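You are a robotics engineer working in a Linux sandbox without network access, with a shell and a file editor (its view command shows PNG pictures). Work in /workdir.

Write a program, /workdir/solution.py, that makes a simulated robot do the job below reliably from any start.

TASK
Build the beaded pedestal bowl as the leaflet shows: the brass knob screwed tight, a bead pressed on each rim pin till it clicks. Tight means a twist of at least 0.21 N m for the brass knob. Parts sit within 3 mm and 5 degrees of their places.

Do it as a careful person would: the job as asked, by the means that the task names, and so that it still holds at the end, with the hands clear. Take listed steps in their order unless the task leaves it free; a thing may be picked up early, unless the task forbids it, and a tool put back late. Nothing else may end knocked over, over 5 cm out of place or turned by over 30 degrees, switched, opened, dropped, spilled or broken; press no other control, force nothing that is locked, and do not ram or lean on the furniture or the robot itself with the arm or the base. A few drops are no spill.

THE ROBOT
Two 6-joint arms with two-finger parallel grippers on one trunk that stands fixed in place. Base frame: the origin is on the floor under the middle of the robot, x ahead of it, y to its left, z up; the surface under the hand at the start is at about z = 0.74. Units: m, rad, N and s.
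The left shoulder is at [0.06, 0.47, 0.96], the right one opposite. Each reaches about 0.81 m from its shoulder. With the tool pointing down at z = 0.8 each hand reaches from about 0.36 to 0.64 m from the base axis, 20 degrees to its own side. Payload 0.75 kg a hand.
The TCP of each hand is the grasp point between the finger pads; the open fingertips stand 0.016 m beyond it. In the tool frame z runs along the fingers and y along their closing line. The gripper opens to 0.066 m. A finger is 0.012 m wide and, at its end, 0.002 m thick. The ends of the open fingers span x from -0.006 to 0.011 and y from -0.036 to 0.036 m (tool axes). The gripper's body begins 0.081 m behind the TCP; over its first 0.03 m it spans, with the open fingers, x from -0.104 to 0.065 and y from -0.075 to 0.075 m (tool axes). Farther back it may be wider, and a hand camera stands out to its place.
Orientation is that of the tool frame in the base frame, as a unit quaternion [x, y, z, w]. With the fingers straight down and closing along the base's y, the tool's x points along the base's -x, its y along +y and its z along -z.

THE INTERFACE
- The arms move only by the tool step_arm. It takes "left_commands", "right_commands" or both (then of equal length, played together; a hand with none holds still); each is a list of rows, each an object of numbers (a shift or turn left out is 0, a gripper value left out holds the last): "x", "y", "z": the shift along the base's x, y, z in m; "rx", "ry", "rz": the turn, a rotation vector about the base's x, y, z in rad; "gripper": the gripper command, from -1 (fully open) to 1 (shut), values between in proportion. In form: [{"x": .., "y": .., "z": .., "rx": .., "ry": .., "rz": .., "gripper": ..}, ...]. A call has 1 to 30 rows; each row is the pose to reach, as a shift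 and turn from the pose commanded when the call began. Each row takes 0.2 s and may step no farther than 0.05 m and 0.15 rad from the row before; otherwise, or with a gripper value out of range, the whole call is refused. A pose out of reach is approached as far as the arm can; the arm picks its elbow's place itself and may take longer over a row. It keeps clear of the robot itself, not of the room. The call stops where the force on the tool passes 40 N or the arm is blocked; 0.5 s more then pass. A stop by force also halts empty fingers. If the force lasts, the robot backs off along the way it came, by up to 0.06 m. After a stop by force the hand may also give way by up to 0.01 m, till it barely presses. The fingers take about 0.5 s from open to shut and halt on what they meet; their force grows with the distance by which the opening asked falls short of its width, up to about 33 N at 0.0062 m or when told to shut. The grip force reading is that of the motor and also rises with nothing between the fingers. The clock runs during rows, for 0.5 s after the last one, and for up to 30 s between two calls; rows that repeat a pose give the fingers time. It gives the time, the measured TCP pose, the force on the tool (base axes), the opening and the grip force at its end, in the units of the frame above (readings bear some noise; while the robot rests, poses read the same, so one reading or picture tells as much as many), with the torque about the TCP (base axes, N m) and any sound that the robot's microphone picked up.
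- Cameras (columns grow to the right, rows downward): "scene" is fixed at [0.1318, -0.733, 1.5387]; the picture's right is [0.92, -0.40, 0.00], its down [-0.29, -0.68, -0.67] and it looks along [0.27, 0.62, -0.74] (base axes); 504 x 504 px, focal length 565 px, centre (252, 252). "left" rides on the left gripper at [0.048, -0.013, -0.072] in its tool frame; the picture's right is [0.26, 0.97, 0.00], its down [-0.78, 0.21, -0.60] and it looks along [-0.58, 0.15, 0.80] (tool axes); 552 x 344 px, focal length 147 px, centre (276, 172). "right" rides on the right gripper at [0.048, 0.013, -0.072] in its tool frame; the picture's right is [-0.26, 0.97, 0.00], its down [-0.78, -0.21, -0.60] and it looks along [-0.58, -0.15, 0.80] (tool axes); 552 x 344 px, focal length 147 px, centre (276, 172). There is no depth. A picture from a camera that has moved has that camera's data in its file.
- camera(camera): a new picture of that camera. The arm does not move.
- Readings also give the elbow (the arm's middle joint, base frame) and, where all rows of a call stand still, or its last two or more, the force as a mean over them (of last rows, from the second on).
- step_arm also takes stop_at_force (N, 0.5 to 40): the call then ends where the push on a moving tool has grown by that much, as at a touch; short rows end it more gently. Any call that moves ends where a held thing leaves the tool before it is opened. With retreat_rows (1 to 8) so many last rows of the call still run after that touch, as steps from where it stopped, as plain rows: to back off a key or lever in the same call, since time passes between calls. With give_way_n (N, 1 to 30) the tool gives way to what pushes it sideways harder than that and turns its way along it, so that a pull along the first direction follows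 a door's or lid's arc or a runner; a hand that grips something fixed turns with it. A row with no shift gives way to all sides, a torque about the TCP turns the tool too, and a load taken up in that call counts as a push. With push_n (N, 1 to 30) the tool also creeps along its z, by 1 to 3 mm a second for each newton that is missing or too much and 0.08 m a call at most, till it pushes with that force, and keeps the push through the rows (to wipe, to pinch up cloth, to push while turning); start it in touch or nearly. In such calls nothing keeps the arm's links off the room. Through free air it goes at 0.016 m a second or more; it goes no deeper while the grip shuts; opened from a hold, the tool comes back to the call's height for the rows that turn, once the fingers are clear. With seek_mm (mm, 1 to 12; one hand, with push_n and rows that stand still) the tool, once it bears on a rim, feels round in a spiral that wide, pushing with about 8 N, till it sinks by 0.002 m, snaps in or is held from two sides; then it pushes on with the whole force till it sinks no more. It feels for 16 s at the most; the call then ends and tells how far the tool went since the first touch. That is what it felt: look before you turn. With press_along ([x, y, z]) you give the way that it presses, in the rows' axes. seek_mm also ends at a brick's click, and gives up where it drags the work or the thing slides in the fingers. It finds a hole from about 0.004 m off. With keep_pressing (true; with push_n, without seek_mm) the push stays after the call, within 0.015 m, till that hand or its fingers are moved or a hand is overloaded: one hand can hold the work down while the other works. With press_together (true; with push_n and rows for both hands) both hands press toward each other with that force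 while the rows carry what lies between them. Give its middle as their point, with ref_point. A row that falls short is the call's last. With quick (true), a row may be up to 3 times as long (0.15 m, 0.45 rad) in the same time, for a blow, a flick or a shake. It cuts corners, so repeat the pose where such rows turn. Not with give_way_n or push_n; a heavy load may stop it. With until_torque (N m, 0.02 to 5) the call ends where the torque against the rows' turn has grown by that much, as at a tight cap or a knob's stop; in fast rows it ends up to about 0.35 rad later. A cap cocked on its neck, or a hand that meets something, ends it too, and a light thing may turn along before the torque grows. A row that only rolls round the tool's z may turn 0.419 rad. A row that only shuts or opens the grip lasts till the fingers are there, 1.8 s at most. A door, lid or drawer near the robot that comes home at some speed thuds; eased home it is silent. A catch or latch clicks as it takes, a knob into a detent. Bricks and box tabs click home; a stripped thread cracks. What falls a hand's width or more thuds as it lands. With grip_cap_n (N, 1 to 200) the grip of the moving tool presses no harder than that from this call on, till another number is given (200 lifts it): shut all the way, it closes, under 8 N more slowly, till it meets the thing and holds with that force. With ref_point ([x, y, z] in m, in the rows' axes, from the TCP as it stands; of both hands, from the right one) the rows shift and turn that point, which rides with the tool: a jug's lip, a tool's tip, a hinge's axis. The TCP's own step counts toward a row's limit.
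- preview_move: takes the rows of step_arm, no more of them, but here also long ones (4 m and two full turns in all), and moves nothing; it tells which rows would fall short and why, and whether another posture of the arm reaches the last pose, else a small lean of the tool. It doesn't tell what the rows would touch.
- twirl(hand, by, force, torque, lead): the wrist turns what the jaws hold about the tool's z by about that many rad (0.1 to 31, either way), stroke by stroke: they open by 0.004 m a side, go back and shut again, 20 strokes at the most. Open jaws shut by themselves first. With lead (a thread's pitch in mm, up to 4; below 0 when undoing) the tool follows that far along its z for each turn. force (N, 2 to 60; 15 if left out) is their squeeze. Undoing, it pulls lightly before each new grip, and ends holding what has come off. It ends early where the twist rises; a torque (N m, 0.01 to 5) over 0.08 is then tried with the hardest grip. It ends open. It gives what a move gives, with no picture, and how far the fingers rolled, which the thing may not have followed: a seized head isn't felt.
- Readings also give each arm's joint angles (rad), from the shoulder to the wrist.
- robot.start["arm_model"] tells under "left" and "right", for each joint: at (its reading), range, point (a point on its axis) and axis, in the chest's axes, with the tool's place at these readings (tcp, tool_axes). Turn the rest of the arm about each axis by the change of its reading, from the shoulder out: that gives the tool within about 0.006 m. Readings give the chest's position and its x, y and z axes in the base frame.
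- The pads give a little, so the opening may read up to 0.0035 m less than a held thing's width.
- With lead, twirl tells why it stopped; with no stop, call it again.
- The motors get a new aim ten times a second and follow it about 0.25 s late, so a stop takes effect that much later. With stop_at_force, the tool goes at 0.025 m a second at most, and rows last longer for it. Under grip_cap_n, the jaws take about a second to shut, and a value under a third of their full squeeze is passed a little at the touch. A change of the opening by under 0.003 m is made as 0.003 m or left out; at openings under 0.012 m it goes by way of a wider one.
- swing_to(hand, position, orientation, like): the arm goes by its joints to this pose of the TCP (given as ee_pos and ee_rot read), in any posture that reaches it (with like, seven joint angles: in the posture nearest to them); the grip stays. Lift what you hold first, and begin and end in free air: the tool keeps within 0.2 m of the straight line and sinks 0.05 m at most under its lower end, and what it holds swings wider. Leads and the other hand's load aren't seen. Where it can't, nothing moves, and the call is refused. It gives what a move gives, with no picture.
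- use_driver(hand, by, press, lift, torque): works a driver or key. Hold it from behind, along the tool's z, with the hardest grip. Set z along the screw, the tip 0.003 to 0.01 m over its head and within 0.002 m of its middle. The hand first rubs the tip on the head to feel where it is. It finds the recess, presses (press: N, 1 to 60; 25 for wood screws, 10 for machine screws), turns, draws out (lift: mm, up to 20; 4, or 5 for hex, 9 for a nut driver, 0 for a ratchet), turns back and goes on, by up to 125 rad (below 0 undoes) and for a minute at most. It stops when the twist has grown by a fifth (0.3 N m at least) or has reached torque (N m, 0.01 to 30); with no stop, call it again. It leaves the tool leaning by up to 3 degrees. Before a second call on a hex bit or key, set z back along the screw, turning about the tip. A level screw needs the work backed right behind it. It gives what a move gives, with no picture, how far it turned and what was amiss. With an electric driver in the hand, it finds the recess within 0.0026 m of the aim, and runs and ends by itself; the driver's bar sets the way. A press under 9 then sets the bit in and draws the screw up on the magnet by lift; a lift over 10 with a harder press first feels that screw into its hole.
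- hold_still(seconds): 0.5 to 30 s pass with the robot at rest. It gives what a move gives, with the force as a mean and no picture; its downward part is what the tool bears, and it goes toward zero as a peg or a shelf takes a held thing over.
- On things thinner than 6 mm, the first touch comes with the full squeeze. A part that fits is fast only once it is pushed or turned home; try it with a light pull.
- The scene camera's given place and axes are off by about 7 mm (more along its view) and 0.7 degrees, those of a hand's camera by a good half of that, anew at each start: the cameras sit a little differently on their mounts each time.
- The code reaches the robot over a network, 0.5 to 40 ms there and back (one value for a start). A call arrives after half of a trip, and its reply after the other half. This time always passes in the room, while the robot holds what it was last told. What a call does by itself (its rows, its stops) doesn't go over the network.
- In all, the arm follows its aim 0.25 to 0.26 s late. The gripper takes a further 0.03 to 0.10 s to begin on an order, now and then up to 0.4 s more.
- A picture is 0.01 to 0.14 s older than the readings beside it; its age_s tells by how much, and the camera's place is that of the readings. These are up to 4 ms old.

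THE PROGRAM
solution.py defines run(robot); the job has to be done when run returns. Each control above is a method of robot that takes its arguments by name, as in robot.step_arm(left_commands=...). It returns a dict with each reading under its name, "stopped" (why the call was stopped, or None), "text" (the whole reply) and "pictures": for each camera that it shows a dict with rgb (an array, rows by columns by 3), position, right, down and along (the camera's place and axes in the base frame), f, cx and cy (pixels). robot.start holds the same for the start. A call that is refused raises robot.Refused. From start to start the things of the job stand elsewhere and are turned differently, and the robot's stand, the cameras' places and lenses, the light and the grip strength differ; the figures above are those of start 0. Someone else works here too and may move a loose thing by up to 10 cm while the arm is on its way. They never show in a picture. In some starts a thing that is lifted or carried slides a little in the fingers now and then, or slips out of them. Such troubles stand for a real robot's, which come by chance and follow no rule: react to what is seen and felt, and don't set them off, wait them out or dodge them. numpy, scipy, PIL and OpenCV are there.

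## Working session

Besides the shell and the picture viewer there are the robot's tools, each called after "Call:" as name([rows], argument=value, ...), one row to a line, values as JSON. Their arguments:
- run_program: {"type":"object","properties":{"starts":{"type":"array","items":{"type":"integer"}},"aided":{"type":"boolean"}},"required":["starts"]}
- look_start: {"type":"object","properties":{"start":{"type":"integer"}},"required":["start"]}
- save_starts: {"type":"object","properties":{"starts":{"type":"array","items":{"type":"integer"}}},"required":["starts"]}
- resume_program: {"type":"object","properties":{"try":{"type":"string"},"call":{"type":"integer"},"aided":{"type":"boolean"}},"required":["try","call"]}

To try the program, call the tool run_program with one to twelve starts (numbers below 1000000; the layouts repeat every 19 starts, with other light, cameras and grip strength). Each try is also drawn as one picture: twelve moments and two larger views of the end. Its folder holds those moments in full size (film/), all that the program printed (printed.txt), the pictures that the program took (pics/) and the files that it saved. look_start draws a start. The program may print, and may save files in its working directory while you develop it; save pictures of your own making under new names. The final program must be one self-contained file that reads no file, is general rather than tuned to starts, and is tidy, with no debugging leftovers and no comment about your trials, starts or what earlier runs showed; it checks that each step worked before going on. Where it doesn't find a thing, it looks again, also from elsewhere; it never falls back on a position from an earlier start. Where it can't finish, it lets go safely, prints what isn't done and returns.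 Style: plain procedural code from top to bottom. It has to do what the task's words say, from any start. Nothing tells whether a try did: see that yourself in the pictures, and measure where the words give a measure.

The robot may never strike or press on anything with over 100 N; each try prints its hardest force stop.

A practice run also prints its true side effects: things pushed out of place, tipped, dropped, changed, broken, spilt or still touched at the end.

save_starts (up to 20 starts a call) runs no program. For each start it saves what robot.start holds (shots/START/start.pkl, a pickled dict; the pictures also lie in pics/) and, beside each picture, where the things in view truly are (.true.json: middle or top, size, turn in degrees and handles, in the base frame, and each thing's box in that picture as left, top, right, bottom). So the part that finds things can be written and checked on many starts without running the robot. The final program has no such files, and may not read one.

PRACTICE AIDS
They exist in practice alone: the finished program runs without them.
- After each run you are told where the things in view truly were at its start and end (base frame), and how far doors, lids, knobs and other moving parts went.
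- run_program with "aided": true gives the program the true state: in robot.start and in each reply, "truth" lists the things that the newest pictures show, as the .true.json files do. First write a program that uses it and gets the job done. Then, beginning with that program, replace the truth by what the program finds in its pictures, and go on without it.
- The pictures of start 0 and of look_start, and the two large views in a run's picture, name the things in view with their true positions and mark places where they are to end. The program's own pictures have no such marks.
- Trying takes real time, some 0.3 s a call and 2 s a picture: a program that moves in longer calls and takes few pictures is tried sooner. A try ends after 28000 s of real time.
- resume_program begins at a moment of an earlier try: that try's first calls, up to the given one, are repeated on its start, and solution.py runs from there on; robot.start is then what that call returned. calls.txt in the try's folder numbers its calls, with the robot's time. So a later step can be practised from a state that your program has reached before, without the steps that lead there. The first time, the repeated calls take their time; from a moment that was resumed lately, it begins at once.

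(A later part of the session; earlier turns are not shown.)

```bash
cd /workdir/dev; cat p1_*.py p2_*.py
```

```text
"""Build the beaded pedestal bowl with the right arm.

All places are in the frame of the cutting mat (origin in the middle of its top). The mat's 20 mm grid gives the
true pose of the hand camera in every picture; the arm's joint offsets are fitted to these poses as they come in.
"""
from types import SimpleNamespace

import cv2
import numpy as np
from scipy.optimize import lsq_linear
from scipy.spatial.transform import Rotation

PITCH = 0.02
MAT_HALF = np.array([0.16, 0.36])
JOINTS = [0, 1, 3, 4, 5, 6]
FINE = [1, 3, 4]
PLAY = np.array([0.0017, 0.012, 0.008, 0.0025, 0.003, 0.0015])   # lag of each joint behind its aim from friction
SAG = np.array([0.0, -0.015, -0.006, 0.0, 0.0, 0.0])
STIFFNESS = np.array([240.0, 240.0, 240.0, 100.0, 100.0, 100.0])
OPENING, WRIST = 0.066, 0.2
UP = np.array([0.0, 0.0, 1.0])

S = SimpleNamespace()


class Trouble(Exception):
    """A step that cannot be finished."""


class Dropped(Exception):
    """A part has slipped out of the fingers."""


# ---------------------------------------------------------------- geometry

def turn(w):
    return cv2.Rodrigues(np.asarray(w, float))[0]


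def turn_of(R):
    return Rotation.from_matrix(R).as_rotvec()


def nearest_rotation(M):
    U, _, V = np.linalg.svd(M)
    return U @ V


def gap(p, R, p0, R0):
    return np.r_[p - p0, turn_of(R @ R0.T)]


def length(v):
    return float(np.linalg.norm(v))


def at_height(p, z):
    return np.array([p[0], p[1], z])


def attitude(yaw, pitch=0.0, roll=0.0):
    """Tool axes: fingers down, leaning by pitch toward the heading yaw, the camera on the near side."""
    return turn([0, 0, yaw]) @ turn([0, -pitch, 0]) @ turn([roll, 0, 0]) @ np.diag([-1.0, 1.0, -1.0])


def least_turn(a, b):
    """The smallest turn, as a vector, that takes the direction a to b."""
    axis = np.cross(a, b)
    return axis * np.arctan2(length(axis), a @ b) / max(length(axis), 1e-9)


def wrap(angle):
    return (angle + np.pi) % (2 * np.pi) - np.pi


def lean_and_yaw(R):
    lean = least_turn(-UP, R[:, 2])
    x = turn(-lean) @ R[:, 0]
    return lean, np.arctan2(-x[1], -x[0])


def heading(p):
    """Direction from the shoulder to a place."""
    shoulder = S.theta[:3] + turn(S.theta[3:6]) @ (S.arm.point[1] - S.origin)
    return float(np.arctan2(p[1] - shoulder[1], p[0] - shoulder[0]))


# ---------------------------------------------------------------- the mat's grid

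def rays(pic, uv):
    uv = np.asarray(uv, float)
    return np.concatenate([(uv - [pic['cx'], pic['cy']]) / pic['f'], np.ones(uv.shape[:-1] + (1,))], -1)


def green_mask(rgb):
    soft = cv2.GaussianBlur(rgb.astype(np.float32), (0, 0), 1.5)
    r, g, b = soft[..., 0], soft[..., 1], soft[..., 2]
    return (g - r > 0.05 * g) & (g > 50) & (g > 0.92 * b)


def grid_points(pic):
    """Rays through the middles of thin bright lines on the mat, and the lines' normals in the picture."""
    green = cv2.erode(green_mask(pic['rgb']).astype(np.uint8), np.ones((5, 5), np.uint8)) > 0
    g = cv2.GaussianBlur(np.log(pic['rgb'].astype(np.float32) @ np.float32([1, 0.5, 0.5]) + 20), (0, 0), 1.0)
    gx, gy = cv2.Sobel(g, -1, 1, 0, ksize=1) / 2, cv2.Sobel(g, -1, 0, 1, ksize=1) / 2
    xx, yy, xy = cv2.Sobel(g, -1, 2, 0, ksize=1), cv2.Sobel(g, -1, 0, 2, ksize=1), cv2.Sobel(g, -1, 1, 1, ksize=3) / 4
    angle = 0.5 * np.arctan2(-2 * cv2.GaussianBlur(xy, (0, 0), 1.2), cv2.GaussianBlur(yy - xx, (0, 0), 1.2))
    nx, ny = np.cos(angle), np.sin(angle)
    across = xx * nx * nx + 2 * xy * nx * ny + yy * ny * ny
    t = -(gx * nx + gy * ny) / np.minimum(across, -1e-6)
    ok = green & (across < -0.007) & (np.maximum(abs(t * nx), abs(t * ny)) <= 0.52)
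    ok &= abs(xx + yy - across) < -0.5 * across
    v, u = np.nonzero(ok)
    return rays(pic, np.c_[u + 0.5 + (t * nx)[ok], v + 0.5 + (t * ny)[ok]]), np.c_[nx[ok], ny[ok]]


def grid_terms(ray, normal, f, c, R):
    """Where line points meet the mat, which way their line runs, and how that changes with the camera's pose."""
    d = ray @ R.T
    down = np.maximum(-d[:, 2], 1e-3)
    a, b, h = d[:, 0] / down, d[:, 1] / down, c[2]
    gx = (R[0, :2] + a[:, None] * R[2, :2]) * (h / down / f)[:, None]
    gy = (R[1, :2] + b[:, None] * R[2, :2]) * (h / down / f)[:, None]
    sx, sy = np.hypot(*gx.T), np.hypot(*gy.T)
    ax, ay = abs((gx * normal).sum(1)) / sx, abs((gy * normal).sum(1)) / sy
    on_y = ay > ax
    one, zero = np.ones_like(a), np.zeros_like(a)
    J = np.where(on_y[:, None], np.c_[zero, one, b, h * (1 + b * b), -h * a * b, h * a],
                 np.c_[one, zero, a, h * a * b, -h * (1 + a * a), -h * b])
    per_pixel = np.where(on_y, sy, sx)
    usable = (np.maximum(ax, ay) > 0.95) & (per_pixel < 0.0045) & (down > 0.15)
    return c[:2] + h * np.c_[a, b], on_y, J, np.hypot(0.25 * per_pixel, 0.0003), usable


def grid_fit(ray, normal, f, c0, R0, seed, spread):
    """Fit the camera's pose to the grid, from a patch round the seed outward."""
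    c, R = c0.copy(), R0.copy()
    hit, on_y, J, sigma, usable = grid_terms(ray, normal, f, c, R)
    far = np.hypot(*(hit - hit[seed]).T)
    for k in (0, 1):
        near = usable & (far < 0.03) & (on_y == k)
        c[k] -= np.angle(np.exp(2j * np.pi * hit[near, k] / PITCH).sum()) * PITCH / (2 * np.pi)
    prior = 1 / np.array([0.02, 0.02, spread[0], spread[1], spread[1], spread[1]]) ** 2
    for reach, soft in ((0.03, 8), (0.03, 4), (0.045, 4), (0.065, 4), (0.1, 4), (0.15, 4), (0.25, 4), (1, 4), (1, 3), (1, 3), (1, 3)):
        hit, on_y, J, sigma, usable = grid_terms(ray, normal, f, c, R)
        value = np.where(on_y, hit[:, 1], hit[:, 0])
        miss = value - PITCH * np.round(value / PITCH)
        w = (usable & (far < reach)) / (1 + (miss / (soft * sigma)) ** 2) ** 2 / sigma ** 2 / 10
        H = (J * w[:, None]).T @ J + np.diag(prior)
        step = -np.linalg.solve(H, J.T @ (w * miss) + prior * gap(c, R, c0, R0))
        c, R = c + step[:3], turn(step[3:]) @ R
    return SimpleNamespace(c=c, R=R, H=H, good=int((usable & (abs(miss) < 2.5 * sigma)).sum()), all=int(usable.sum()))


def grid_pose(pic, c0, R0, spread):
    """The camera's pose over the mat, up to whole cells of the grid; None where too little of it shows."""
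    ray, normal = grid_points(pic)
    hit, on_y, _, _, usable = grid_terms(ray, normal, pic['f'], c0, R0)
    index = np.nonzero(usable)[0]
    if len(index) < 150:
        return None
    seeds = index[np.linspace(0, len(index) - 1, 60).astype(int)]
    near = (np.linalg.norm(hit[seeds, None] - hit[None], axis=2) < 0.03) & usable
    merit = np.minimum((near & on_y).sum(1), (near & ~on_y).sum(1))
    best = None
    for seed in seeds[np.argsort(-merit)][[0, 4, 8, 14, 20, 28]]:
        fit = grid_fit(ray, normal, pic['f'], c0, R0, seed, spread)
        if best is None or fit.good > best.good:
            best = fit
        if best.good > 0.85 * best.all:
            break
    return best if best.good > 0.65 * best.all else None


def cell_votes(pic, c, R, shifts):
    """How well the mat's outline fits the green area, for shifts of the camera by whole cells."""
    green = green_mask(pic['rgb'])[2::4, 2::4]
    soft = cv2.GaussianBlur(pic['rgb'].astype(np.float32), (0, 0), 1.5)[2::4, 2::4]
    wood = (soft[..., 0] > 0.99 * soft[..., 1]) & (soft[..., 0] > 1.05 * soft[..., 2]) & (soft[..., 0] > 90)
    v, u = np.mgrid[2:pic['rgb'].shape[0]:4, 2:pic['rgb'].shape[1]:4]
    d = rays(pic, np.stack([u, v], -1) + 0.5) @ R.T
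    ok = d[..., 2] < -0.2 * np.linalg.norm(d, axis=-1)
    hit = c[:2] + c[2] * d[ok][:, :2] / -d[ok][:, 2:]
    inside = abs(hit[None] + PITCH * shifts[:, None, None]) < MAT_HALF
    return (inside[..., 0] * (green[ok] * 1.0 - wood[ok])) @ inside[..., 1].T


# ---------------------------------------------------------------- the arm's model

def read_arm_model(start):
    model, chest = start['arm_model']['right'], np.array(start['chest position'])
    axis, (low, high) = np.array(model['axis'])[JOINTS], np.array(model['range'])[JOINTS].T
    low[2] = 0.25   # the elbow stays a little bent
    return SimpleNamespace(at=np.array(model['at'])[JOINTS], point=np.array(model['point'])[JOINTS] + chest,
                           axis=axis / np.linalg.norm(axis, axis=1)[:, None], tcp=np.array(model['tcp']) + chest,
                           R=nearest_rotation(np.array(model['tool_axes']).T), low=low + 0.02, high=high - 0.02)


def read_pose(reply, hand='right'):
    return np.array(reply[hand + '_ee_pos']), Rotation.from_quat(reply[hand + '_ee_rot']).as_matrix()


def nominal_tool(q):
    """Pose and Jacobian of the tool in the base frame, as the robot reckons them."""
    R, t, points, axes = np.eye(3), np.zeros(3), [], []
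    for p, a, dq in zip(S.arm.point, S.arm.axis, q - S.arm.at):
        points.append(R @ p + t)
        axes.append(R @ a)
        Rj = turn(a * dq)
        t, R = R @ (p - Rj @ p) + t, R @ Rj
    tcp, axes = R @ S.arm.tcp + t, np.array(axes)
    return tcp, R @ S.arm.R, np.r_[np.cross(axes, tcp - np.array(points)).T, axes.T]


def fitted_tool(q):
    """The same in the mat's frame. S.theta: the mat's pose, the joints' offsets, the camera's seat."""
    p, R, J = nominal_tool(q + S.theta[6:12])
    B = turn(S.theta[3:6])
    return B @ (p - S.origin) + S.theta[:3], B @ R, np.r_[B @ J[:3], B @ J[3:]]


def true_tool(q):
    """The fitted pose with the bend that the last picture showed."""
    p, R, J = fitted_tool(q)
    return p + S.bend[:3], turn(S.bend[3:]) @ R, J


def camera_on(p, R):
    return p + R @ (S.seat[0] + S.theta[12:15]), R @ turn(S.theta[15:18]) @ S.seat[1]


def joints_for(model, p, R, q):
    """Joint angles for a pose; out of reach, the attitude gives way before the place."""
    weight, q = np.array([1.0, 1.0, 1.0, 0.03, 0.03, 0.03]), np.clip(q, S.arm.low, S.arm.high)
    for _ in range(25):
        p0, R0, J = model(q)
        bounds = np.maximum(S.arm.low - q, -0.2), np.minimum(S.arm.high - q, 0.2)
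        step = lsq_linear(J * weight[:, None], gap(p, R, p0, R0) * weight, bounds, method='bvls').x
        q = q + step
        if length(step) < 5e-4:
            break
    return q


def calibrate():
    """Fit S.theta to the camera poses seen with an unloaded hand."""
    prior = 1 / np.r_[0.04, 0.04, 0.002, 0.002, 0.002, 0.08, [0.06] * 6, [0.004] * 3, [0.008] * 3] ** 2
    for _ in range(3):
        H, g = np.diag(prior), -prior * S.theta
        for q, fix, weight in S.fixes:
            p, R, J = fitted_tool(q)
            c, Rc = camera_on(p, R)
            A = np.zeros((6, 18))
            A[:, :6] = np.eye(6)
            A[:3, 3:6] = np.cross(np.eye(3), c - S.theta[:3]).T
            A[:, 6:12] = J
            A[:3, 6:12] += np.cross(J[3:].T, c - p).T
            A[:3, 12:15] = A[3:, 15:18] = R
            miss = gap(fix.c, fix.R, c, Rc)
            W = weight / (1 + miss @ weight @ miss / 30)
            H, g = H + A.T @ W @ A, g + A.T @ W @ miss
        S.theta = S.theta + np.linalg.solve(H, g)


def view_from(p, R, rgb):
    c, Rc = camera_on(p, R)
    return SimpleNamespace(rgb=rgb, f=S.lens.f, cx=S.lens.cx, cy=S.lens.cy, c=c, R=Rc, tool=(p, R), width=S.width)


def look(learn=False):
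    """A picture from the right hand with the camera's true pose (c, R); it also corrects the tool's pose."""
    pic = S.robot.camera(camera='right')['pictures']['right']
    p, R, _ = fitted_tool(S.q)
    c0, R0 = camera_on(*true_tool(S.q)[:2])
    fix = grid_pose(pic, c0, R0, (0.008, 0.08) if len(S.fixes) < 6 else (0.003, 0.02))
    if fix is not None:
        fix.c[:2] -= PITCH * np.round((fix.c - c0)[:2] / PITCH)
        if learn:
            slack = np.diag(np.array([0.0003] * 3 + [0.001] * 3) ** 2)
            S.fixes.append((S.q, fix, np.linalg.inv(np.linalg.inv(fix.H) + slack)))
            calibrate()
            p, R, _ = fitted_tool(S.q)
        c, Rc = camera_on(p, R)
        trust = np.diag(1 / np.array([0.001] * 3 + [0.003] * 3) ** 2) * (0.1 if S.carried and S.carried.part is not BEAD else 1.0)
        off = np.linalg.solve(fix.H + trust, fix.H @ gap(fix.c, fix.R, c, Rc))
        S.bend = np.r_[off[:3] + np.cross(off[3:], p - c), off[3:]]
    S.p, S.R, _ = true_tool(S.q)
    return prepare(view_from(S.p, S.R, pic['rgb']))


# ---------------------------------------------------------------- moving

def note(reply):
    """Take in the readings of a call; the pose reading is finer than that of the joints."""
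    S.reply, S.width = reply, reply['right_gripper_width']
    S.clicks += 'snap' in str(reply.get('heard'))
    q = np.array(reply['right_joint angles'])[JOINTS]
    p, R, J = nominal_tool(q)
    w = np.array([1e4] * 3 + [1.2e3] * 3)
    S.q = q + np.linalg.lstsq(np.r_[J * w[:, None], 3e3 * np.eye(6)], np.r_[gap(*read_pose(reply), p, R) * w, np.zeros(6)], rcond=None)[0]
    S.p, S.R, _ = true_tool(S.q)


def check_load():
    if S.carried and S.width < 0.5 * S.carried.part.width:
        raise Dropped


def as_row(shift, gripper=None):
    row = dict(zip(('x', 'y', 'z', 'rx', 'ry', 'rz'), map(float, shift)))
    if gripper is not None:
        row['gripper'] = float(gripper)
    return row


def play(aims, gripper=None, **options):
    """Send joint aims as rows of the tool's pose."""
    p0, R0, _ = nominal_tool(S.aim)
    steps, last = [], S.aim
    for aim in aims:
        step = gap(*nominal_tool(aim)[:2], *nominal_tool(last)[:2])
        parts = int(max(length(step[:3]) / 0.045, length(step[3:]) / 0.135, abs(aim[5] - last[5]) / 0.135)) + 1
        steps += [last + (aim - last) * (i + 1) / parts for i in range(parts)]
        last = aim
    for first in range(0, len(steps), 30):
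        rows = [as_row(gap(*nominal_tool(aim)[:2], p0, R0), gripper) for aim in steps[first:first + 30]]
        note(S.robot.step_arm(right_commands=rows, **options))
        S.aim = steps[first:first + 30][-1]
        p0, R0, _ = nominal_tool(S.aim)
        if S.reply['stopped']:
            S.aim, S.exact = S.q + S.sag, False
            break
    check_load()


def joints_along(p0, R0, q, p, R, step):
    """Joint angles along a straight line; the wrist rolls the way round that its range allows."""
    (lean0, yaw0), (lean, yaw) = lean_and_yaw(R0), lean_and_yaw(R)
    roll = wrap(yaw - yaw0)
    end = q[5] - roll + wrap(heading(p - WRIST * R[:, 2]) - heading(p0 - WRIST * R0[:, 2]))
    roll += end - wrap(end)
    n = int(max(length(p - p0) / step, (length(lean - lean0) + abs(roll)) / (4 * step))) + 1
    path = []
    for share in np.arange(1, n + 1) / n:
        q = joints_for(true_tool, p0 + share * (p - p0), turn(lean0 + share * (lean - lean0)) @ attitude(yaw0 + share * roll), q)
        path.append(q)
    return path


def droop(q):
    """The part of the joints' sag that comes from the hand's weight."""
    return 6.5 * nominal_tool(q)[2][2] / STIFFNESS


def move(*poses, step=0.03, gripper=None, free=True, **options):
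    """Go through the poses in straight lines, each joint's aim led by its friction and sag."""
    path = [S.q]
    for last, pose in zip(((S.p, S.R),) + poses, poses):
        path += joints_along(*last, path[-1], *pose, step)
< truncated lines 360-480 >
...k(learn=True))
    return views


# ---------------------------------------------------------------- seeing the parts

def revolve(profile, n=96):
    a = np.arange(n) * 2 * np.pi / n
    return np.concatenate([np.c_[r * np.cos(a), r * np.sin(a), np.full(n, z)] for r, z in profile])


def ball_profile(r, half_axis, half_height):
    z = half_axis * np.sin(np.linspace(-1, 1, 21) * np.arcsin(half_height / half_axis))
    return np.c_[r * np.sqrt(1 - (z / half_axis) ** 2), z + half_height]


def shape(name, profile, blobs, solids, rings=(), tilts=(0,), **more):
    """A turned part; its frame is in the middle of its underside.

    profile: (radius, height) of its hull; blobs: ellipsoids (radius, half height, height) like its outline;
    solids: tubes (inner and outer radius, from, to) that contain it; tilts: the ways that it may lie, in degrees;
    rings: further edges (radius, height, facing up or down, darker inside).
    hold: the height where it is gripped; pad: where that lies in the tool's frame; width: the jaws' reading;
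    pitches: leans of the tool for a grip; hole: the height of its hole's mouth; seat: its height in the bowl.
    """
    profile = np.array(profile, float)
    bulk = revolve([(r, z) for _, r, low, high in solids for z in (low, high)], 24)
    return SimpleNamespace(name=name, skin=revolve(profile), blobs=blobs, solids=solids, bulk=bulk, rings=rings, tilts=tilts,
                           radius=profile[:, 0].max(), height=profile[:, 1].max(), **more)


RACK = shape('rack', [(0.008, 0.01)], [], [(0.0, 0.009, 0.0, 0.01)], hold=0.0)
PLINTH = shape('plinth', [(0.06, 0.001), (0.06, 0.0175)], [(0.06, 0.001, 0.0175), (0.06, 0.001, 0.001)],
               [(0.0, 0.06, 0.0, 0.018), (0.0, 0.004, 0.018, 0.111)], hold=0.009, seat=0.0)
FOOT = shape('foot', [(0.049, 0.0), (0.049, 0.002), (0.022, 0.052)], [(0.049, 0.001, 0.001), (0.022, 0.001, 0.052)],
             [(0.0, 0.049, 0.0, 0.008), (0.0, 0.042, 0.0, 0.017), (0.0, 0.033, 0.0, 0.028), (0.0, 0.026, 0.0, 0.052)],
             [(0.0037, 0.052, 1, False)],
             hold=0.045, pad=(0.002, 0.0, 0.011), width=0.045, pitches=(0, 15, -15, 30, -30), hole=0.049, seat=0.018)
COLLAR = shape('collar', ball_profile(0.02, 0.0135, 0.013), [(0.02, 0.0135, 0.013)], [(0.0, 0.02, 0.0, 0.026)],
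               [(0.0037, 0.0255, 1, True)],
               hold=0.013, pad=(0.002, 0.0, 0.008), width=0.0378, pitches=(0, 15, -15, 30, -30), hole=0.0, seat=0.07)
DISH = shape('dish', [(0.0851, 0.0518), (0.0848, 0.0564)], [(0.085, 0.002, 0.054), (0.0735, 0.001, 0.056)],
             [(0.0, 0.052, 0.0, 0.005), (0.036, 0.052, 0.005, 0.015), (0.048, 0.068, 0.015, 0.035), (0.062, 0.078, 0.035, 0.05),
              (0.069, 0.086, 0.05, 0.072)],
             [(0.0735, 0.0558, 1, False), (0.0035, 0.0042, 1, False)], hold=0.055, width=0.0066, hole=0.0, seat=0.0955)
KNOB = shape('knob', [(0.014, 0.0), (0.014, 0.015), (0.012, 0.0175), (0.007, 0.0195), (0.001, 0.02)], [(0.0145, 0.0145, 0.009)],
             [(0.0, 0.014, 0.0, 0.02)], [(0.0033, 0.0, -1, True)], (0, 90, 180),
             hold=0.011, pad=(0.002, 0.0, 0.01), width=0.0268, pitches=(0,), hole=0.0, seat=0.1)
BEAD = shape('bead', ball_profile(0.011, 0.011, 0.01), [(0.011, 0.011, 0.01)], [(0.0, 0.011, 0.0, 0.02)],
             [(0.0027, 0.019, 1, True), (0.0027, 0.001, -1, True)], (0, 30, 60, 90),
             hold=0.01, pad=(0.003, 0.0, 0.0097), width=0.0205, pitches=(-18, 18, -30, 30))
TABLE, ROD_TOP, DISH_FLOOR = -0.006, 0.111, 0.005
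PIN_RING, PIN_FOOT, PIN_TOP, PIN_RADIUS, BEAD_SEAT = 0.079, 0.056, 0.071, 0.0022, 0.057
PIN_ANGLES = np.arange(12) * np.pi / 6
FINGER = np.array([(x, y, z) for z, x0, x1, y1 in ((0.017, -0.003, 0.009, 0.003), (-0.03, -0.012, 0.021, 0.026),
                                                    (-0.05, -0.016, 0.028, 0.042), (-0.066, -0.03, 0.03, 0.042),
                                                    (-0.08, -0.06, 0.025, 0.042))
                   for x in (x0, x1) for y in (0.0, y1)])


def project(view, points):
    q = (points - view.c) @ view.R
    return view.f * q[..., :2] / np.maximum(q[..., 2:], 1e-4) + [view.cx, view.cy]


def sample(image, uv):
    uv = np.clip(uv - 0.5, -50, 5000).astype(np.float32)
    return cv2.remap(image, uv[..., 0], uv[..., 1], cv2.INTER_LINEAR)


def blot(mask, view, points, margin):
    hull = cv2.convexHull(np.clip(project(view, points), -3000, 3000).astype(np.float32)).round().astype(np.int32)
    cv2.fillConvexPoly(mask, hull, 0)
    cv2.polylines(mask, [hull], True, 0, 2 * margin + 1)


def prepare(view):
    """Add the picture as numbers, and where it is clear of the fingers."""
    view.image = view.rgb.astype(np.float32)
    view.clear = np.zeros(view.rgb.shape[:2], np.float32)
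    view.clear[2:-2, 2:-2] = 1
    for side in (-1, 1):
        blot(view.clear, view, view.tool[0] + ((FINGER + [0, view.width / 2, 0]) * [1, side, 1]) @ view.tool[1].T, 1)
    return view


def outline(view, part, p, R):
    """Points on the part's silhouette and rings, their outward normals in the picture, and their kind."""
    skin = p + part.skin @ R.T
    uv = project(view, skin)
    a = np.arange(0, 2 * np.pi, np.pi / (108 if part is DISH else 36))
    normal = np.c_[np.cos(a), np.sin(a)]
    index = (uv @ normal.T).argmax(0)
    keep = np.unique(index, return_index=True)[1]
    points, normals, kinds = [skin[index[keep]]], [normal[keep]], [np.zeros(len(keep), int)]
    for r, z, facing, dark in part.rings:
        sight = view.c - p - z * R[:, 2]
        if facing * sight @ R[:, 2] < 0.35 * length(sight):
            continue
        ring = p + revolve([(r, z)], 60 if r > 0.01 else 16) @ R.T
        uv = project(view, ring)
        along = np.roll(uv, 1, 0) - np.roll(uv, -1, 0)
        n = np.c_[along[:, 1], -along[:, 0]] / np.maximum(np.hypot(*along.T), 1e-6)[:, None]
        points.append(ring)
        normals.append(n * np.sign(((uv - uv.mean(0)) * n).sum()))
        kinds.append(np.full(len(ring), 2 if dark else 1))
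    return np.concatenate(points), np.concatenate(normals), np.concatenate(kinds)


def peak(score):
    """Place (in samples, between them) and height of each row's maximum."""
    k = np.clip(score.argmax(1), 1, score.shape[1] - 2)
    a, b, c = (score[np.arange(len(k)), k + i] for i in (-1, 0, 1))
    return k + np.clip(0.5 * (a - c) / np.minimum(a - 2 * b + c, -1e-6), -1, 1), np.where((b >= a) & (b >= c), b, 0)


def edge_offsets(view, uv, normal, kind, reach):
    """How far along its normal the picture's edge lies from each point, and how plain it is (0 to 1)."""
    t = np.arange(-reach - 1, reach + 1.01, 0.5)
    line = uv[:, None] + t[None, :, None] * normal[:, None]
    side = np.c_[-normal[:, 1], normal[:, 0]][:, None] * 0.6
    colour = (sample(view.image, line - side) + sample(view.image, line + side)) / 2
    rise = colour[:, 4:] - colour[:, :-4]
    bright = rise.mean(2)
    strength = abs(bright) + 1.5 * np.linalg.norm(rise - bright[..., None], axis=2)
    strength = np.where(kind[:, None] == 2, np.maximum(bright, 0), strength)
    place, height = peak(strength * (1 - 0.3 * (t[2:-2] / reach) ** 2))
    offset = t[2] + 0.5 * place
    seen = sample(view.clear, uv[:, None] + (offset[:, None] + [-1.5, 1.5])[..., None] * normal[:, None]).min(1) > 0.99
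    return offset, np.clip((height - 5) / 20, 0, 1), seen


def pin_points(p, R, z):
    return p + np.c_[PIN_RING * np.cos(PIN_ANGLES), PIN_RING * np.sin(PIN_ANGLES), np.full(12, z)] @ R.T


def pin_offsets(view, p, R, reach):
    """The same for the sides of the pins, as yellow stripes on the dark dish."""
    base, top = pin_points(p, R, PIN_FOOT), pin_points(p, R, PIN_TOP)
    out = []
    for k in range(12):
        a, b = project(view, np.array([base[k], top[k]]))
        if (base[k] - view.c) @ view.R[:, 2] < 0.02:
            continue
        middle = (base[k] + top[k]) / 2
        n = np.array([b[1] - a[1], a[0] - b[0]]) / max(length(b - a), 1e-6)
        across = np.cross(R[:, 2], middle - view.c)
        half = abs((project(view, middle + PIN_RADIUS * across / max(length(across), 1e-9)) - project(view, middle)) @ n)
        t = np.arange(-reach, reach + 0.01, 0.5)
        for share in (0.15, 0.5, 0.85):
            point = base[k] + share * (top[k] - base[k])
            line = project(view, point) + (t[None] + (half * np.array([-0.6, 0, 0.6, -1, 1]) + [0, 0, 0, -2, 2])[:, None])[..., None] * n
            colour = sample(view.image, line)
            yellow = (colour[..., 0] + colour[..., 1] - 2 * colour[..., 2]) / (colour.sum(2) + 60)
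            place, height = peak((yellow[:3].mean(0) - yellow[3:].max(0))[None])
            seen = sample(view.clear, line).min() > 0.99
            out.append((point, n, t[0] + 0.5 * place[0], np.clip((height[0] - 0.04) / 0.12, 0, 1), seen, 3))
    return [[np.array(column) for column in zip(*out)]] if out else []


def without(view, parts):
    """The view with these (part, p, R) blotted out."""
    view = SimpleNamespace(**{**vars(view), 'clear': view.clear.copy()})
    for part, p, R in parts:
        blot(view.clear, view, p + part.bulk @ R.T, 2)
    return view


def features(view, part, p, R, reach, beads=()):
    """A part's edge points with normal, offset, plainness, whether in sight, and kind (3: pins and the beads on them)."""
    seats = pin_points(p, R, BEAD_SEAT)[list(beads)]
    bare = without(view, [(BEAD, seat, R) for seat in seats]) if beads else view
    points, normal, kind = outline(view, part, p, R)
    found = [[points, normal, *edge_offsets(bare, project(view, points), normal, kind, reach), kind]]
    if part is DISH:
        found += pin_offsets(bare, p, R, reach)
    for seat in seats:
        columns = [column[::3] for column in features(view, BEAD, seat, R, reach)]
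        found.append(columns[:5] + [np.full(len(columns[0]), 3)])
    return [np.concatenate(column) for column in zip(*found)]


def fit_part(views, part, p0, R0, spread, axes=np.eye(3), reaches=(6, 4, 3, 2, 2), beads=()):
    """Fit a part's pose to pictures. spread: how far off its place (3, along the axes) and turn (3) may be."""
    p, R, swell = p0.copy(), R0.copy(), 0.0
    prior = np.diag(1 / np.r_[spread, 0.4] ** 2)
    prior[:3, :3] = axes @ prior[:3, :3] @ axes.T
    for reach in reaches:
        rows, misses, weights, kinds = [], [], [], []
        for view in views:
            found = features(view, part, p, R, reach, beads)
            seen = found[4] & ((found[0] - view.c) @ view.R[:, 2] > 0.02)
            points, normal, offset, quality, _, kind = (column[seen] for column in found)
            q = (points - view.c) @ view.R
            pull = np.c_[normal, -(normal * q[:, :2]).sum(1) / q[:, 2]] * (view.f / q[:, 2:]) @ view.R.T
            rows.append(np.c_[pull, np.cross(points - p, pull), kind == 0])
            misses.append(offset - swell * (kind == 0))
            weights.append(quality)
            kinds.append(kind)
        J, miss, quality, kind = (np.concatenate(column) for column in (rows, misses, weights, kinds))
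        step = np.zeros(7)
        for soft in (reach, reach / 2, max(reach / 4, 0.7), max(reach / 4, 0.7)):
            w = quality / (1 + ((miss - J @ step) / soft) ** 2) ** 2 / 0.7 ** 2
            H = (J * w[:, None]).T @ J + prior
            step = np.linalg.solve(H, J.T @ (w * miss) - prior @ np.r_[gap(p, R, p0, R0), swell])
        p, R, swell = p + step[:3], turn(step[3:6]) @ R, swell + step[6]
    agree = (abs(miss - J @ step) < 0.9) & (quality > 0.25)
    share = [agree[kind == k].mean() if (kind == k).sum() >= 6 else np.nan for k in range(4)]
    return SimpleNamespace(p=p, R=R, swell=swell, outline=share[0], ring=np.fmax(share[1], share[2]), pins=share[3],
                           count=int(agree.sum()), doubt=np.sqrt(np.diag(np.linalg.inv(H))))


def edge_field(view):
    """The picture's edges as vectors of twice their direction, of length up to 1; the grid's lines are left out."""
    if not hasattr(view, 'edges'):
        plain = np.log(cv2.morphologyEx(view.rgb, cv2.MORPH_OPEN, np.ones((3, 3), np.uint8)).astype(np.float32) + 25)
        bright = plain.mean(2, keepdims=True)
        soft = cv2.GaussianBlur(np.concatenate([bright, 2.5 * (plain - bright)], 2), (0, 0), 1.4)
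        gx, gy = cv2.Sobel(soft, -1, 1, 0) / 8, cv2.Sobel(soft, -1, 0, 1) / 8
        scale = view.clear / ((gx * gx + gy * gy).sum(2) + 0.02 ** 2)
        view.edges = np.dstack([(gx * gx - gy * gy).sum(2) * scale, 2 * (gx * gy).sum(2) * scale, view.clear])
    return view.edges


def blob_votes(view, centres, radius, half):
    """For ellipsoids at these places: how well edges follow their outlines, and what share of them is in sight."""
    size = np.float32([radius, radius, half])
    eye = (view.c - centres).astype(np.float32) / size
    far = np.linalg.norm(eye, axis=1, keepdims=True).clip(1.01)
    side = np.cross(UP.astype(np.float32), eye + np.float32(1e-5))
    side /= np.linalg.norm(side, axis=1, keepdims=True)
    rim = np.sqrt(1 - 1 / far ** 2)
    frame = np.stack([side * rim, np.cross(eye / far, side) * rim, eye / far ** 2 - eye], 1) * size @ view.R.astype(np.float32)
    a = np.arange(24) * np.pi / 12
    x, y, z = (frame[..., i] @ np.float32([np.cos(a), np.sin(a), np.ones(24)]) for i in range(3))
    u, v = (np.float32(view.f) * w / np.maximum(z, 1e-3) for w in (x, y))
    du, dv = np.roll(u, 1, 1) - np.roll(u, -1, 1), np.roll(v, 1, 1) - np.roll(v, -1, 1)
    edge = sample(edge_field(view), np.stack([u + np.float32(view.cx), v + np.float32(view.cy)], -1))
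    span = du * du + dv * dv + 1e-6
    seen = edge[..., 2] * (z > 0.03) * np.clip(np.sqrt(span) / 4, 0, 1)
    return ((edge[..., 0] * (dv * dv - du * du) - 2 * edge[..., 1] * du * dv) / span * seen).mean(1), seen.mean(1)


def ground(points):
    """The height of the mat or the table under points."""
    return np.where((abs(points[..., :2]) < MAT_HALF).all(-1), 0.0, TABLE)


def likely_places(views, part, middle, half, lift, most):
    """The places in a rectangle, so far over the ground, where the part's outline shows best in the pictures."""
    step = 0.003
    x, y = (np.arange(m - h, m + h + step, step) for m, h in zip(middle, half))
    places = np.stack(np.meshgrid(x, y, [lift], indexing='ij'), -1).reshape(-1, 3)
    places[:, 2] += ground(places)
    votes, seen = np.zeros(len(places)), np.zeros(len(places))
    for view in views:
        for radius, half_height, height in part.blobs:
            for first in range(0, len(places), 20000):
                rows = slice(first, first + 20000)
                more = blob_votes(view, places[rows] + height * UP, radius, half_height)
                votes[rows], seen[rows] = votes[rows] + more[0], seen[rows] + more[1]
    score, out = votes / (seen + 0.7 * len(part.blobs)), []
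    for _ in range(most):
        best = score.argmax()
        out.append((places[best], score[best]))
        score[np.linalg.norm(places - places[best], axis=1) < max(part.radius, 0.012)] = -1
    return out
```

```bash
cd /workdir/dev; sed -n 350,481p p1_core.py; cat p3_plan.py
```

```text
def droop(q):
    """The part of the joints' sag that comes from the hand's weight."""
    return 6.5 * nominal_tool(q)[2][2] / STIFFNESS


def move(*poses, step=0.03, gripper=None, free=True, **options):
    """Go through the poses in straight lines, each joint's aim led by its friction and sag."""
    path = [S.q]
    for last, pose in zip(((S.p, S.R),) + poses, poses):
        path += joints_along(*last, path[-1], *pose, step)
    lead, aims = S.aim - S.q - S.sag, []
    for before, after in zip(path, path[1:]):
        lead = np.where(abs(after - before) > 0.0005, PLAY * np.sign(after - before), lead)
        aims.append(after + S.sag + droop(after) - droop(S.q) + lead)
    q0, S.sag = S.q, S.sag + droop(path[-1]) - droop(S.q)
    play(aims, gripper, **options)
    if free and not S.reply['stopped']:
        moved = abs(S.q - q0)
        S.sag = S.sag + np.clip(moved / 0.04, 0.1, 0.8) * (path[-1] - S.q) * (abs(path[-1] - q0) > 0.0005)


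def fine_step(point, target):
    """Turns of the shoulder and the two wrist hinges that bring a point of the tool frame to a target."""
    J, arm = true_tool(S.q)[2], S.R @ point
    step = np.zeros(6)
    step[FINE] = np.linalg.solve((J[:3] + np.cross(J[3:].T, arm).T)[:, FINE], target - S.p - arm)
    return step


def shoulder_aim(step):
    """The aim that turns the shoulder alone by a step; where it turns back it has its friction to cross first."""
    aim, way = S.aim.copy(), np.sign(step)
    aim[1] = S.q[1] + S.sag[1] + step + way * max(way * (S.aim - S.q - S.sag)[1], PLAY[1])
    return aim


def settle(target, point=np.zeros(3), within=0.0005, slack=0.0015):
    """Bring a point of the tool over a target by the wrist, which a dying shake frees from its friction."""
    for _ in range(7):
        step = fine_step(point, target)
        lift = abs(step[1]) > 2 * slack
        if not lift and length(step[3:5]) * WRIST < within:
            return
        aim, wanted = shoulder_aim(step[1]) if lift else S.aim.copy(), S.q + step
        aim[3:5] = (wanted + S.sag)[3:5]
        play([aim + np.r_[0, 0, 0, shake, shake, 0] for shake in (0.015, -0.012, 0.009, -0.006, 0.003, 0.0)])
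        S.sag = S.sag + (wanted - S.q) * [0, 0, 0, 0.5, 0.5, 0]


def sink(step, **options):
    """Lower the tool slowly by the shoulder alone."""
    aim, rows = shoulder_aim(step), int(step / 0.004) + 1
    play([aim - np.r_[0, step * (rows - 1 - i) / rows, 0, 0, 0, 0] for i in range(rows)], **options)


def lead_for(force):
    """How far the joints' aims must lie ahead for the tool to push with this force."""
    bend = true_tool(S.q)[2][:3].T @ force / STIFFNESS
    return bend + np.clip(bend, -PLAY / 2, PLAY / 2)


def jaws(width):
    return float(np.clip(1 - 2 * width / OPENING, -1, 1))


def set_jaws(width, **options):
    """Open or shut to a width; 0 grips."""
    note(S.robot.step_arm(right_commands=[as_row(np.zeros(6), jaws(width))], **options))


def begin(robot):
    S.robot, S.arm = robot, read_arm_model(robot.start)
    S.origin, S.theta, S.bend, S.sag = np.array([0.4, -0.15, 0.745]), np.zeros(18), np.zeros(6), SAG
    S.fixes, S.things, S.lost, S.beads, S.dish, S.carried, S.clicks = [], [], [], {}, None, None, 0
    pic = robot.start['pictures']['right']
    S.lens, (p, R) = SimpleNamespace(**pic), read_pose(robot.start)
    S.seat = R.T @ (pic['position'] - p), nearest_rotation(R.T @ np.array([pic['right'], pic['down'], pic['along']]).T)
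    note(robot.start)
    S.aim, S.exact = S.q + S.sag, False


def swing(p, R):
    """Go to a pose by the joints; from then on the pose that the robot aims at is known exactly."""
    aim = joints_for(true_tool, p, R, S.q) + S.sag
    p, R, _ = nominal_tool(aim)
    try:
        note(S.robot.swing_to(hand='right', position=p.tolist(), orientation=Rotation.from_matrix(R).as_quat().tolist(),
                              like=np.insert(aim, 2, 0.0).tolist()))
    except S.robot.Refused:
        return
    S.aim, S.exact = (S.q + S.sag, False) if S.reply['stopped'] else (aim, True)
    check_load()


def park_left_arm():
    p, _ = read_pose(S.reply, 'left')
    way = np.array([0.33, 0.45, 1.03]) - p
    n = int(length(way) / 0.04) + 1
    note(S.robot.step_arm(left_commands=[as_row(np.r_[way * i / n, 0, 0, 0]) for i in range(1, n + 1)]))


def find_mat():
    """Find which cell of the grid the camera is over, by the mat's outline."""
    shifts = np.arange(-6, 7)
    for x, y, z, yaw, pitch in ((-0.02, -0.2, 0.25, 0.2, -0.2), (0.0, -0.1, 0.27, 0.6, -0.2), (-0.04, -0.28, 0.22, 0.0, -0.1)):
        swing(np.array([x, y, z]), attitude(yaw, pitch))
        pic = S.robot.camera(camera='right')['pictures']['right']
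        c0, R0 = camera_on(S.p, S.R)
        fix = grid_pose(pic, c0, R0, (0.008, 0.08))
        if fix is None:
            continue
        votes = cell_votes(pic, fix.c, fix.R, shifts)
        i, j = np.unravel_index(votes.argmax(), votes.shape)
        if votes[i, j] - np.sort(votes.ravel())[-2] >= 10:
            fix.c[:2] += PITCH * shifts[[i, j]]
            S.fixes.append((S.q, fix, np.diag(1 / np.array([0.001] * 3 + [0.003] * 3) ** 2)))
            calibrate()
            S.p, S.R, _ = true_tool(S.q)
            return
    raise Trouble('the mat was not found')


def survey():
    """Look over the mat from many sides; this also calibrates the arm."""
    views = []
    for x, y, z, yaw, pitch, roll in ((0.0, -0.22, 0.16, -30, -10, 0), (0.02, -0.22, 0.13, 60, 0, 0), (-0.04, -0.2, 0.12, 20, 22, 0),
                                      (-0.05, -0.1, 0.15, 110, -5, 0), (-0.05, -0.05, 0.16, 40, -20, 0), (-0.06, 0.05, 0.16, 0, 0, 20),
                                      (-0.04, 0.12, 0.17, 60, 10, -15), (0.0, 0.17, 0.18, 55, 20, 0), (0.06, 0.03, 0.2, 100, 0, 0),
                                      (0.08, 0.0, 0.19, -20, 0, 0), (0.02, -0.03, 0.18, 40, 10, 0)):
        move((np.array([x, y, z]), attitude(*np.radians([yaw, pitch, roll]))))
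        views.append(look(learn=True))
    return views


# ---------------------------------------------------------------- planning

def lattice(x, y, z, step=0.015):
    return np.stack(np.meshgrid(*(np.linspace(a, b, int((b - a) / step) + 2) for a, b in (x, y, z))), -1).reshape(-1, 3)


HAND = np.concatenate([lattice((-0.022, 0.022), (-0.075, 0.075), (-0.107, -0.081)), lattice((0.03, 0.065), (-0.005, 0.035), (-0.1, -0.068)),
                       lattice((-0.13, -0.04), (-0.038, 0.038), (-0.152, -0.103)), lattice((-0.04, 0.04), (-0.04, 0.04), (-0.24, -0.107), 0.025)])
JAW = np.concatenate([lattice((x - half, x + half), (0.0, thick), (z, z))[::2] for z, x, half, thick in (
    (0.016, 0.003, 0.0055, 0.003), (0.008, 0.003, 0.007, 0.005), (0.0, 0.002, 0.009, 0.009), (-0.01, 0.001, 0.012, 0.013), (-0.02, 0.0, 0.015, 0.018),
    (-0.035, 0.0, 0.021, 0.025), (-0.052, 0.0, 0.027, 0.031), (-0.066, 0.0, 0.025, 0.031))])
LIFT = 0.025                                    # a thing is lifted straight up so far
TURNING_PITCHES = np.radians(np.arange(-35, 46, 10))


def thing(part, p, R=np.eye(3)):
    S.things.append(SimpleNamespace(part=part, p=p, R=R, placed=False))
    return S.things[-1]


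def centre(item):
    """The point of its axis where a thing is gripped."""
    return item.p + item.part.hold * item.R[:, 2]


def tilt(part, up):
    """How far a part is from upright, by its axis' upward share. A bead has no top or bottom."""
    return np.arccos(np.clip(abs(up) if part is BEAD else up, -1, 1))


def room_at(points, but=()):
    """How far each point is from the nearest thing."""
    tubes = [(*(centre(t) + (low - t.part.hold) * UP), high - low, inner or -1.0, outer)
             for t in S.things if not any(t is b for b in but) for inner, outer, low, high in t.part.solids]
    if not tubes:
        return np.ones(len(points))
    x, y, z, height, inner, outer = np.array(tubes).T
    px, py, pz = points.T[..., None]
    off = np.hypot(px - x, py - y)
    return np.maximum(np.maximum(off - outer, inner - off), np.maximum(pz - z - height, z - pz)).min(1)


def clearance(poses, width, but=()):
    """The least distance of the hand from the things on the table, and of its body from the table, over some poses."""
    hand = np.concatenate([HAND] + [(JAW + [0, width / 2, 0]) * [1, side, 1] for side in (-1, 1)])
    return min(min(room_at(p + hand @ R.T, but).min(), (p + HAND @ R.T)[:, 2].min() - 0.005) for p, R in poses)


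def strain(p, R):
    """How awkward a pose is for the arm: 0 at ease, 1 and more out of reach."""
    toward = heading(p - WRIST * R[:, 2])
    q = joints_for(true_tool, p, R, np.array([toward, 0.3, 1.5, 0.0, 1.2, wrap(toward - lean_and_yaw(R)[1])]))
    if length(gap(p, R, *true_tool(q)[:2])) > 0.001:
        return 2.0
    return max(0.0, (q[1] - 0.9) / 0.27, (1.0 - q[2]) / 0.65, (q[2] - 2.3) / 0.5, (abs(q[3]) - 0.5) / 0.8,
               (0.7 - q[4]) / 0.45, (q[4] - 1.8) / 0.3, (abs(wrap(q[5])) - 2.6) / 0.35)


def backed(p, R, z):
    """The pose drawn back along the fingers, by 0.15 m at most, and on straight up to a height."""
    back = np.clip((p[2] - z) / R[2, 2], 0.0, 0.15)
    return at_height(p - back * R[:, 2], max(z, p[2])), R


def way_in(p, R):
    """Poses on the way between a pose and the height of travel."""
    return [backed(p, R, z) for z in np.arange(p[2], max(p[2], 0.2) + 0.01, 0.02)]


def cheapest(choices, width, but=(), least_room=0.002):
    """Of (cost, p, R), the pose that is best by its cost, the arm's ease and the room round the hand; or None."""
    best, least = None, np.inf
    for cost, p, R in sorted(choices, key=lambda choice: choice[0]):
        if cost > least:
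            break
        effort = strain(p, R)
        if effort < 1 and cost + effort < least and strain(*way_in(p, R)[-1]) < 1.5:
            room = clearance(way_in(p, R) + way_in(p + LIFT * UP, R), width, but)
            cost += effort + 60 * max(0.015 - room, 0.0)
            if room > least_room and cost < least:
                best, least = (p, R), cost
    return best


def safe_height():
    """Where the TCP passes over everything, with what it holds."""
    top = max([ROD_TOP] + [t.p[2] + t.part.solids[-1][3] for t in S.things if t is not S.carried])
    return top + 0.02 + (max(S.p[2] - held()[0][2], 0.025) if S.carried else 0.016)


def travel(p, R, opening=None):
    """Draw back, cross above everything and come in along the fingers. The jaws change only once the hand is clear."""
    z = safe_height()
    for _ in range(2):
        if S.p[2] < z - 0.01:
            move(*[backed(S.p, S.R, height) for height in np.linspace(S.p[2], z, 1 + int((z - S.p[2]) / 0.055 + 1))[1:]])
    if not S.exact:
        swing(S.p + 0.01 * UP, S.R)
    down = [backed(p, R, height) for height in np.linspace(z, p[2], int(max(z - p[2], 0.0) / 0.055) + 2)]
    move(*down, gripper=None if opening is None else jaws(opening))


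def held():
    """The pose of what the hand holds."""
    return S.p + S.R @ S.held[0], S.R @ S.held[1]


def tool_for(p, R, height=0.0):
    """The tool's pose, near the attitude R, that sets the held part upright with that height of its axis at p."""
    R = turn(least_turn(R @ S.held[1][:, 2], UP)) @ R
    return p - height * UP - R @ S.held[0], R


def opening_for(part):
    return 0.03 if part is DISH else min(part.width + 0.016, OPENING)


def grip_pose(item, R):
    """The TCP's place for a grip with this attitude."""
    if item.part is DISH:
        inward = R[:, 2] - item.R[:, 2] * (R[:, 2] @ item.R[:, 2])
        return centre(item) - 0.0785 * inward / length(inward) + 0.012 * R[:, 2]
    return centre(item) - R @ item.part.pad


def working_grips(item):
    """Attitudes, with their costs, from which the part can go straight on. The dish is taken by its wall, between two pins."""
    part, toward = item.part, heading(item.p)
    if tilt(part, item.R[2, 2]) > 0.4:
        return []
    if part is DISH:
        choices = [(abs(wrap(side - toward)) + 0.2 * (hand < 0) + 8 * (lean - 0.576), attitude(side - hand * np.pi / 2, 0.0, hand * lean))
                   for side in PIN_ANGLES + np.pi / 12 + yaw_of(item.R) for hand in (1, -1) for lean in (0.576, 0.72)]
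    else:
        liked = {'bead': -2.4, 'knob': 2.4}.get(part.name, 0.0)
        choices = [(0.2 * abs(off - liked) + 0.6 * rank, attitude(toward + off, np.radians(pitch)))
                   for rank, pitch in enumerate(part.pitches) for off in np.radians(np.arange(-165, 166, 15))]
    if part in (FOOT, COLLAR, DISH):
        choices = [(cost, R) for cost, R in choices if strain(grip_pose(item, R) - item.p + at_height(S.plinth.p, ROD_TOP + 0.01), R) < 0.9]
    return [(cost, turn(least_turn(UP, item.R[:, 2])) @ R) for cost, R in choices]


def turning_grips(item):
    """Attitudes for moving a small part to a free spot; each costs by how far from upright the part would be there."""
    axis, ups = item.R[:, 2], np.array([attitude(0.0, pitch)[2] for pitch in TURNING_PITCHES])
    choices = [(pitch, attitude(np.arctan2(axis[1], axis[0]) + yaw, pitch)) for yaw in np.arange(24) * np.pi / 12 for pitch in TURNING_PITCHES]
    return [(4 * tilt(item.part, ups @ R.T @ axis).min() + 0.5 * abs(pitch), R) for pitch, R in choices
            if item.part is BEAD or item.part in (KNOB, COLLAR) and abs(R[:, 1] @ axis) < 0.15]


def plan_grip(item, grips):
    """The best of these attitudes that is within reach and clear of the other things, or None."""
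    but = [item] + [t for t in S.things if t.part is RACK and item.p[2] > 0.7 * RACK.height]
    best = cheapest([(cost, grip_pose(item, R), R) for cost, R in grips], opening_for(item.part), but)


def plan_rest():
    """A pose that puts the load down on a free spot of the mat, as near upright as the hand can bring it; or None."""
    part, spots = S.carried.part, lattice((-0.11, 0.11), (-0.3, 0.3), (0.005, 0.005), 0.02)[::2]
    room = np.minimum(*(room_at(spots + z * UP, [S.carried]) for z in (0.0, 0.15))) - part.radius
    merit = np.minimum(room, 0.08) - 0.05 * np.linalg.norm(spots - [-0.07, -0.05, 0.0], axis=1)
    choices = []
    for spot in spots[np.argsort(-merit)[:9:4]]:
        for R in (turn(yaw * UP) @ S.R @ turn([0, by, 0]) for yaw in np.arange(8) * np.pi / 4 for by in np.radians(np.arange(-90, 91, 5))):
            body = (S.held[0] + part.bulk @ S.held[1].T if part is DISH else S.held[0] + part.skin @ S.held[1].T) @ R.T
            if R[2, 2] < -0.65:
                choices.append((4 * tilt(part, (R @ S.held[1])[2, 2]), at_height(spot - body.mean(0), -body[:, 2].min()), R))
    return cheapest(choices, opening_for(part), [S.carried])
```

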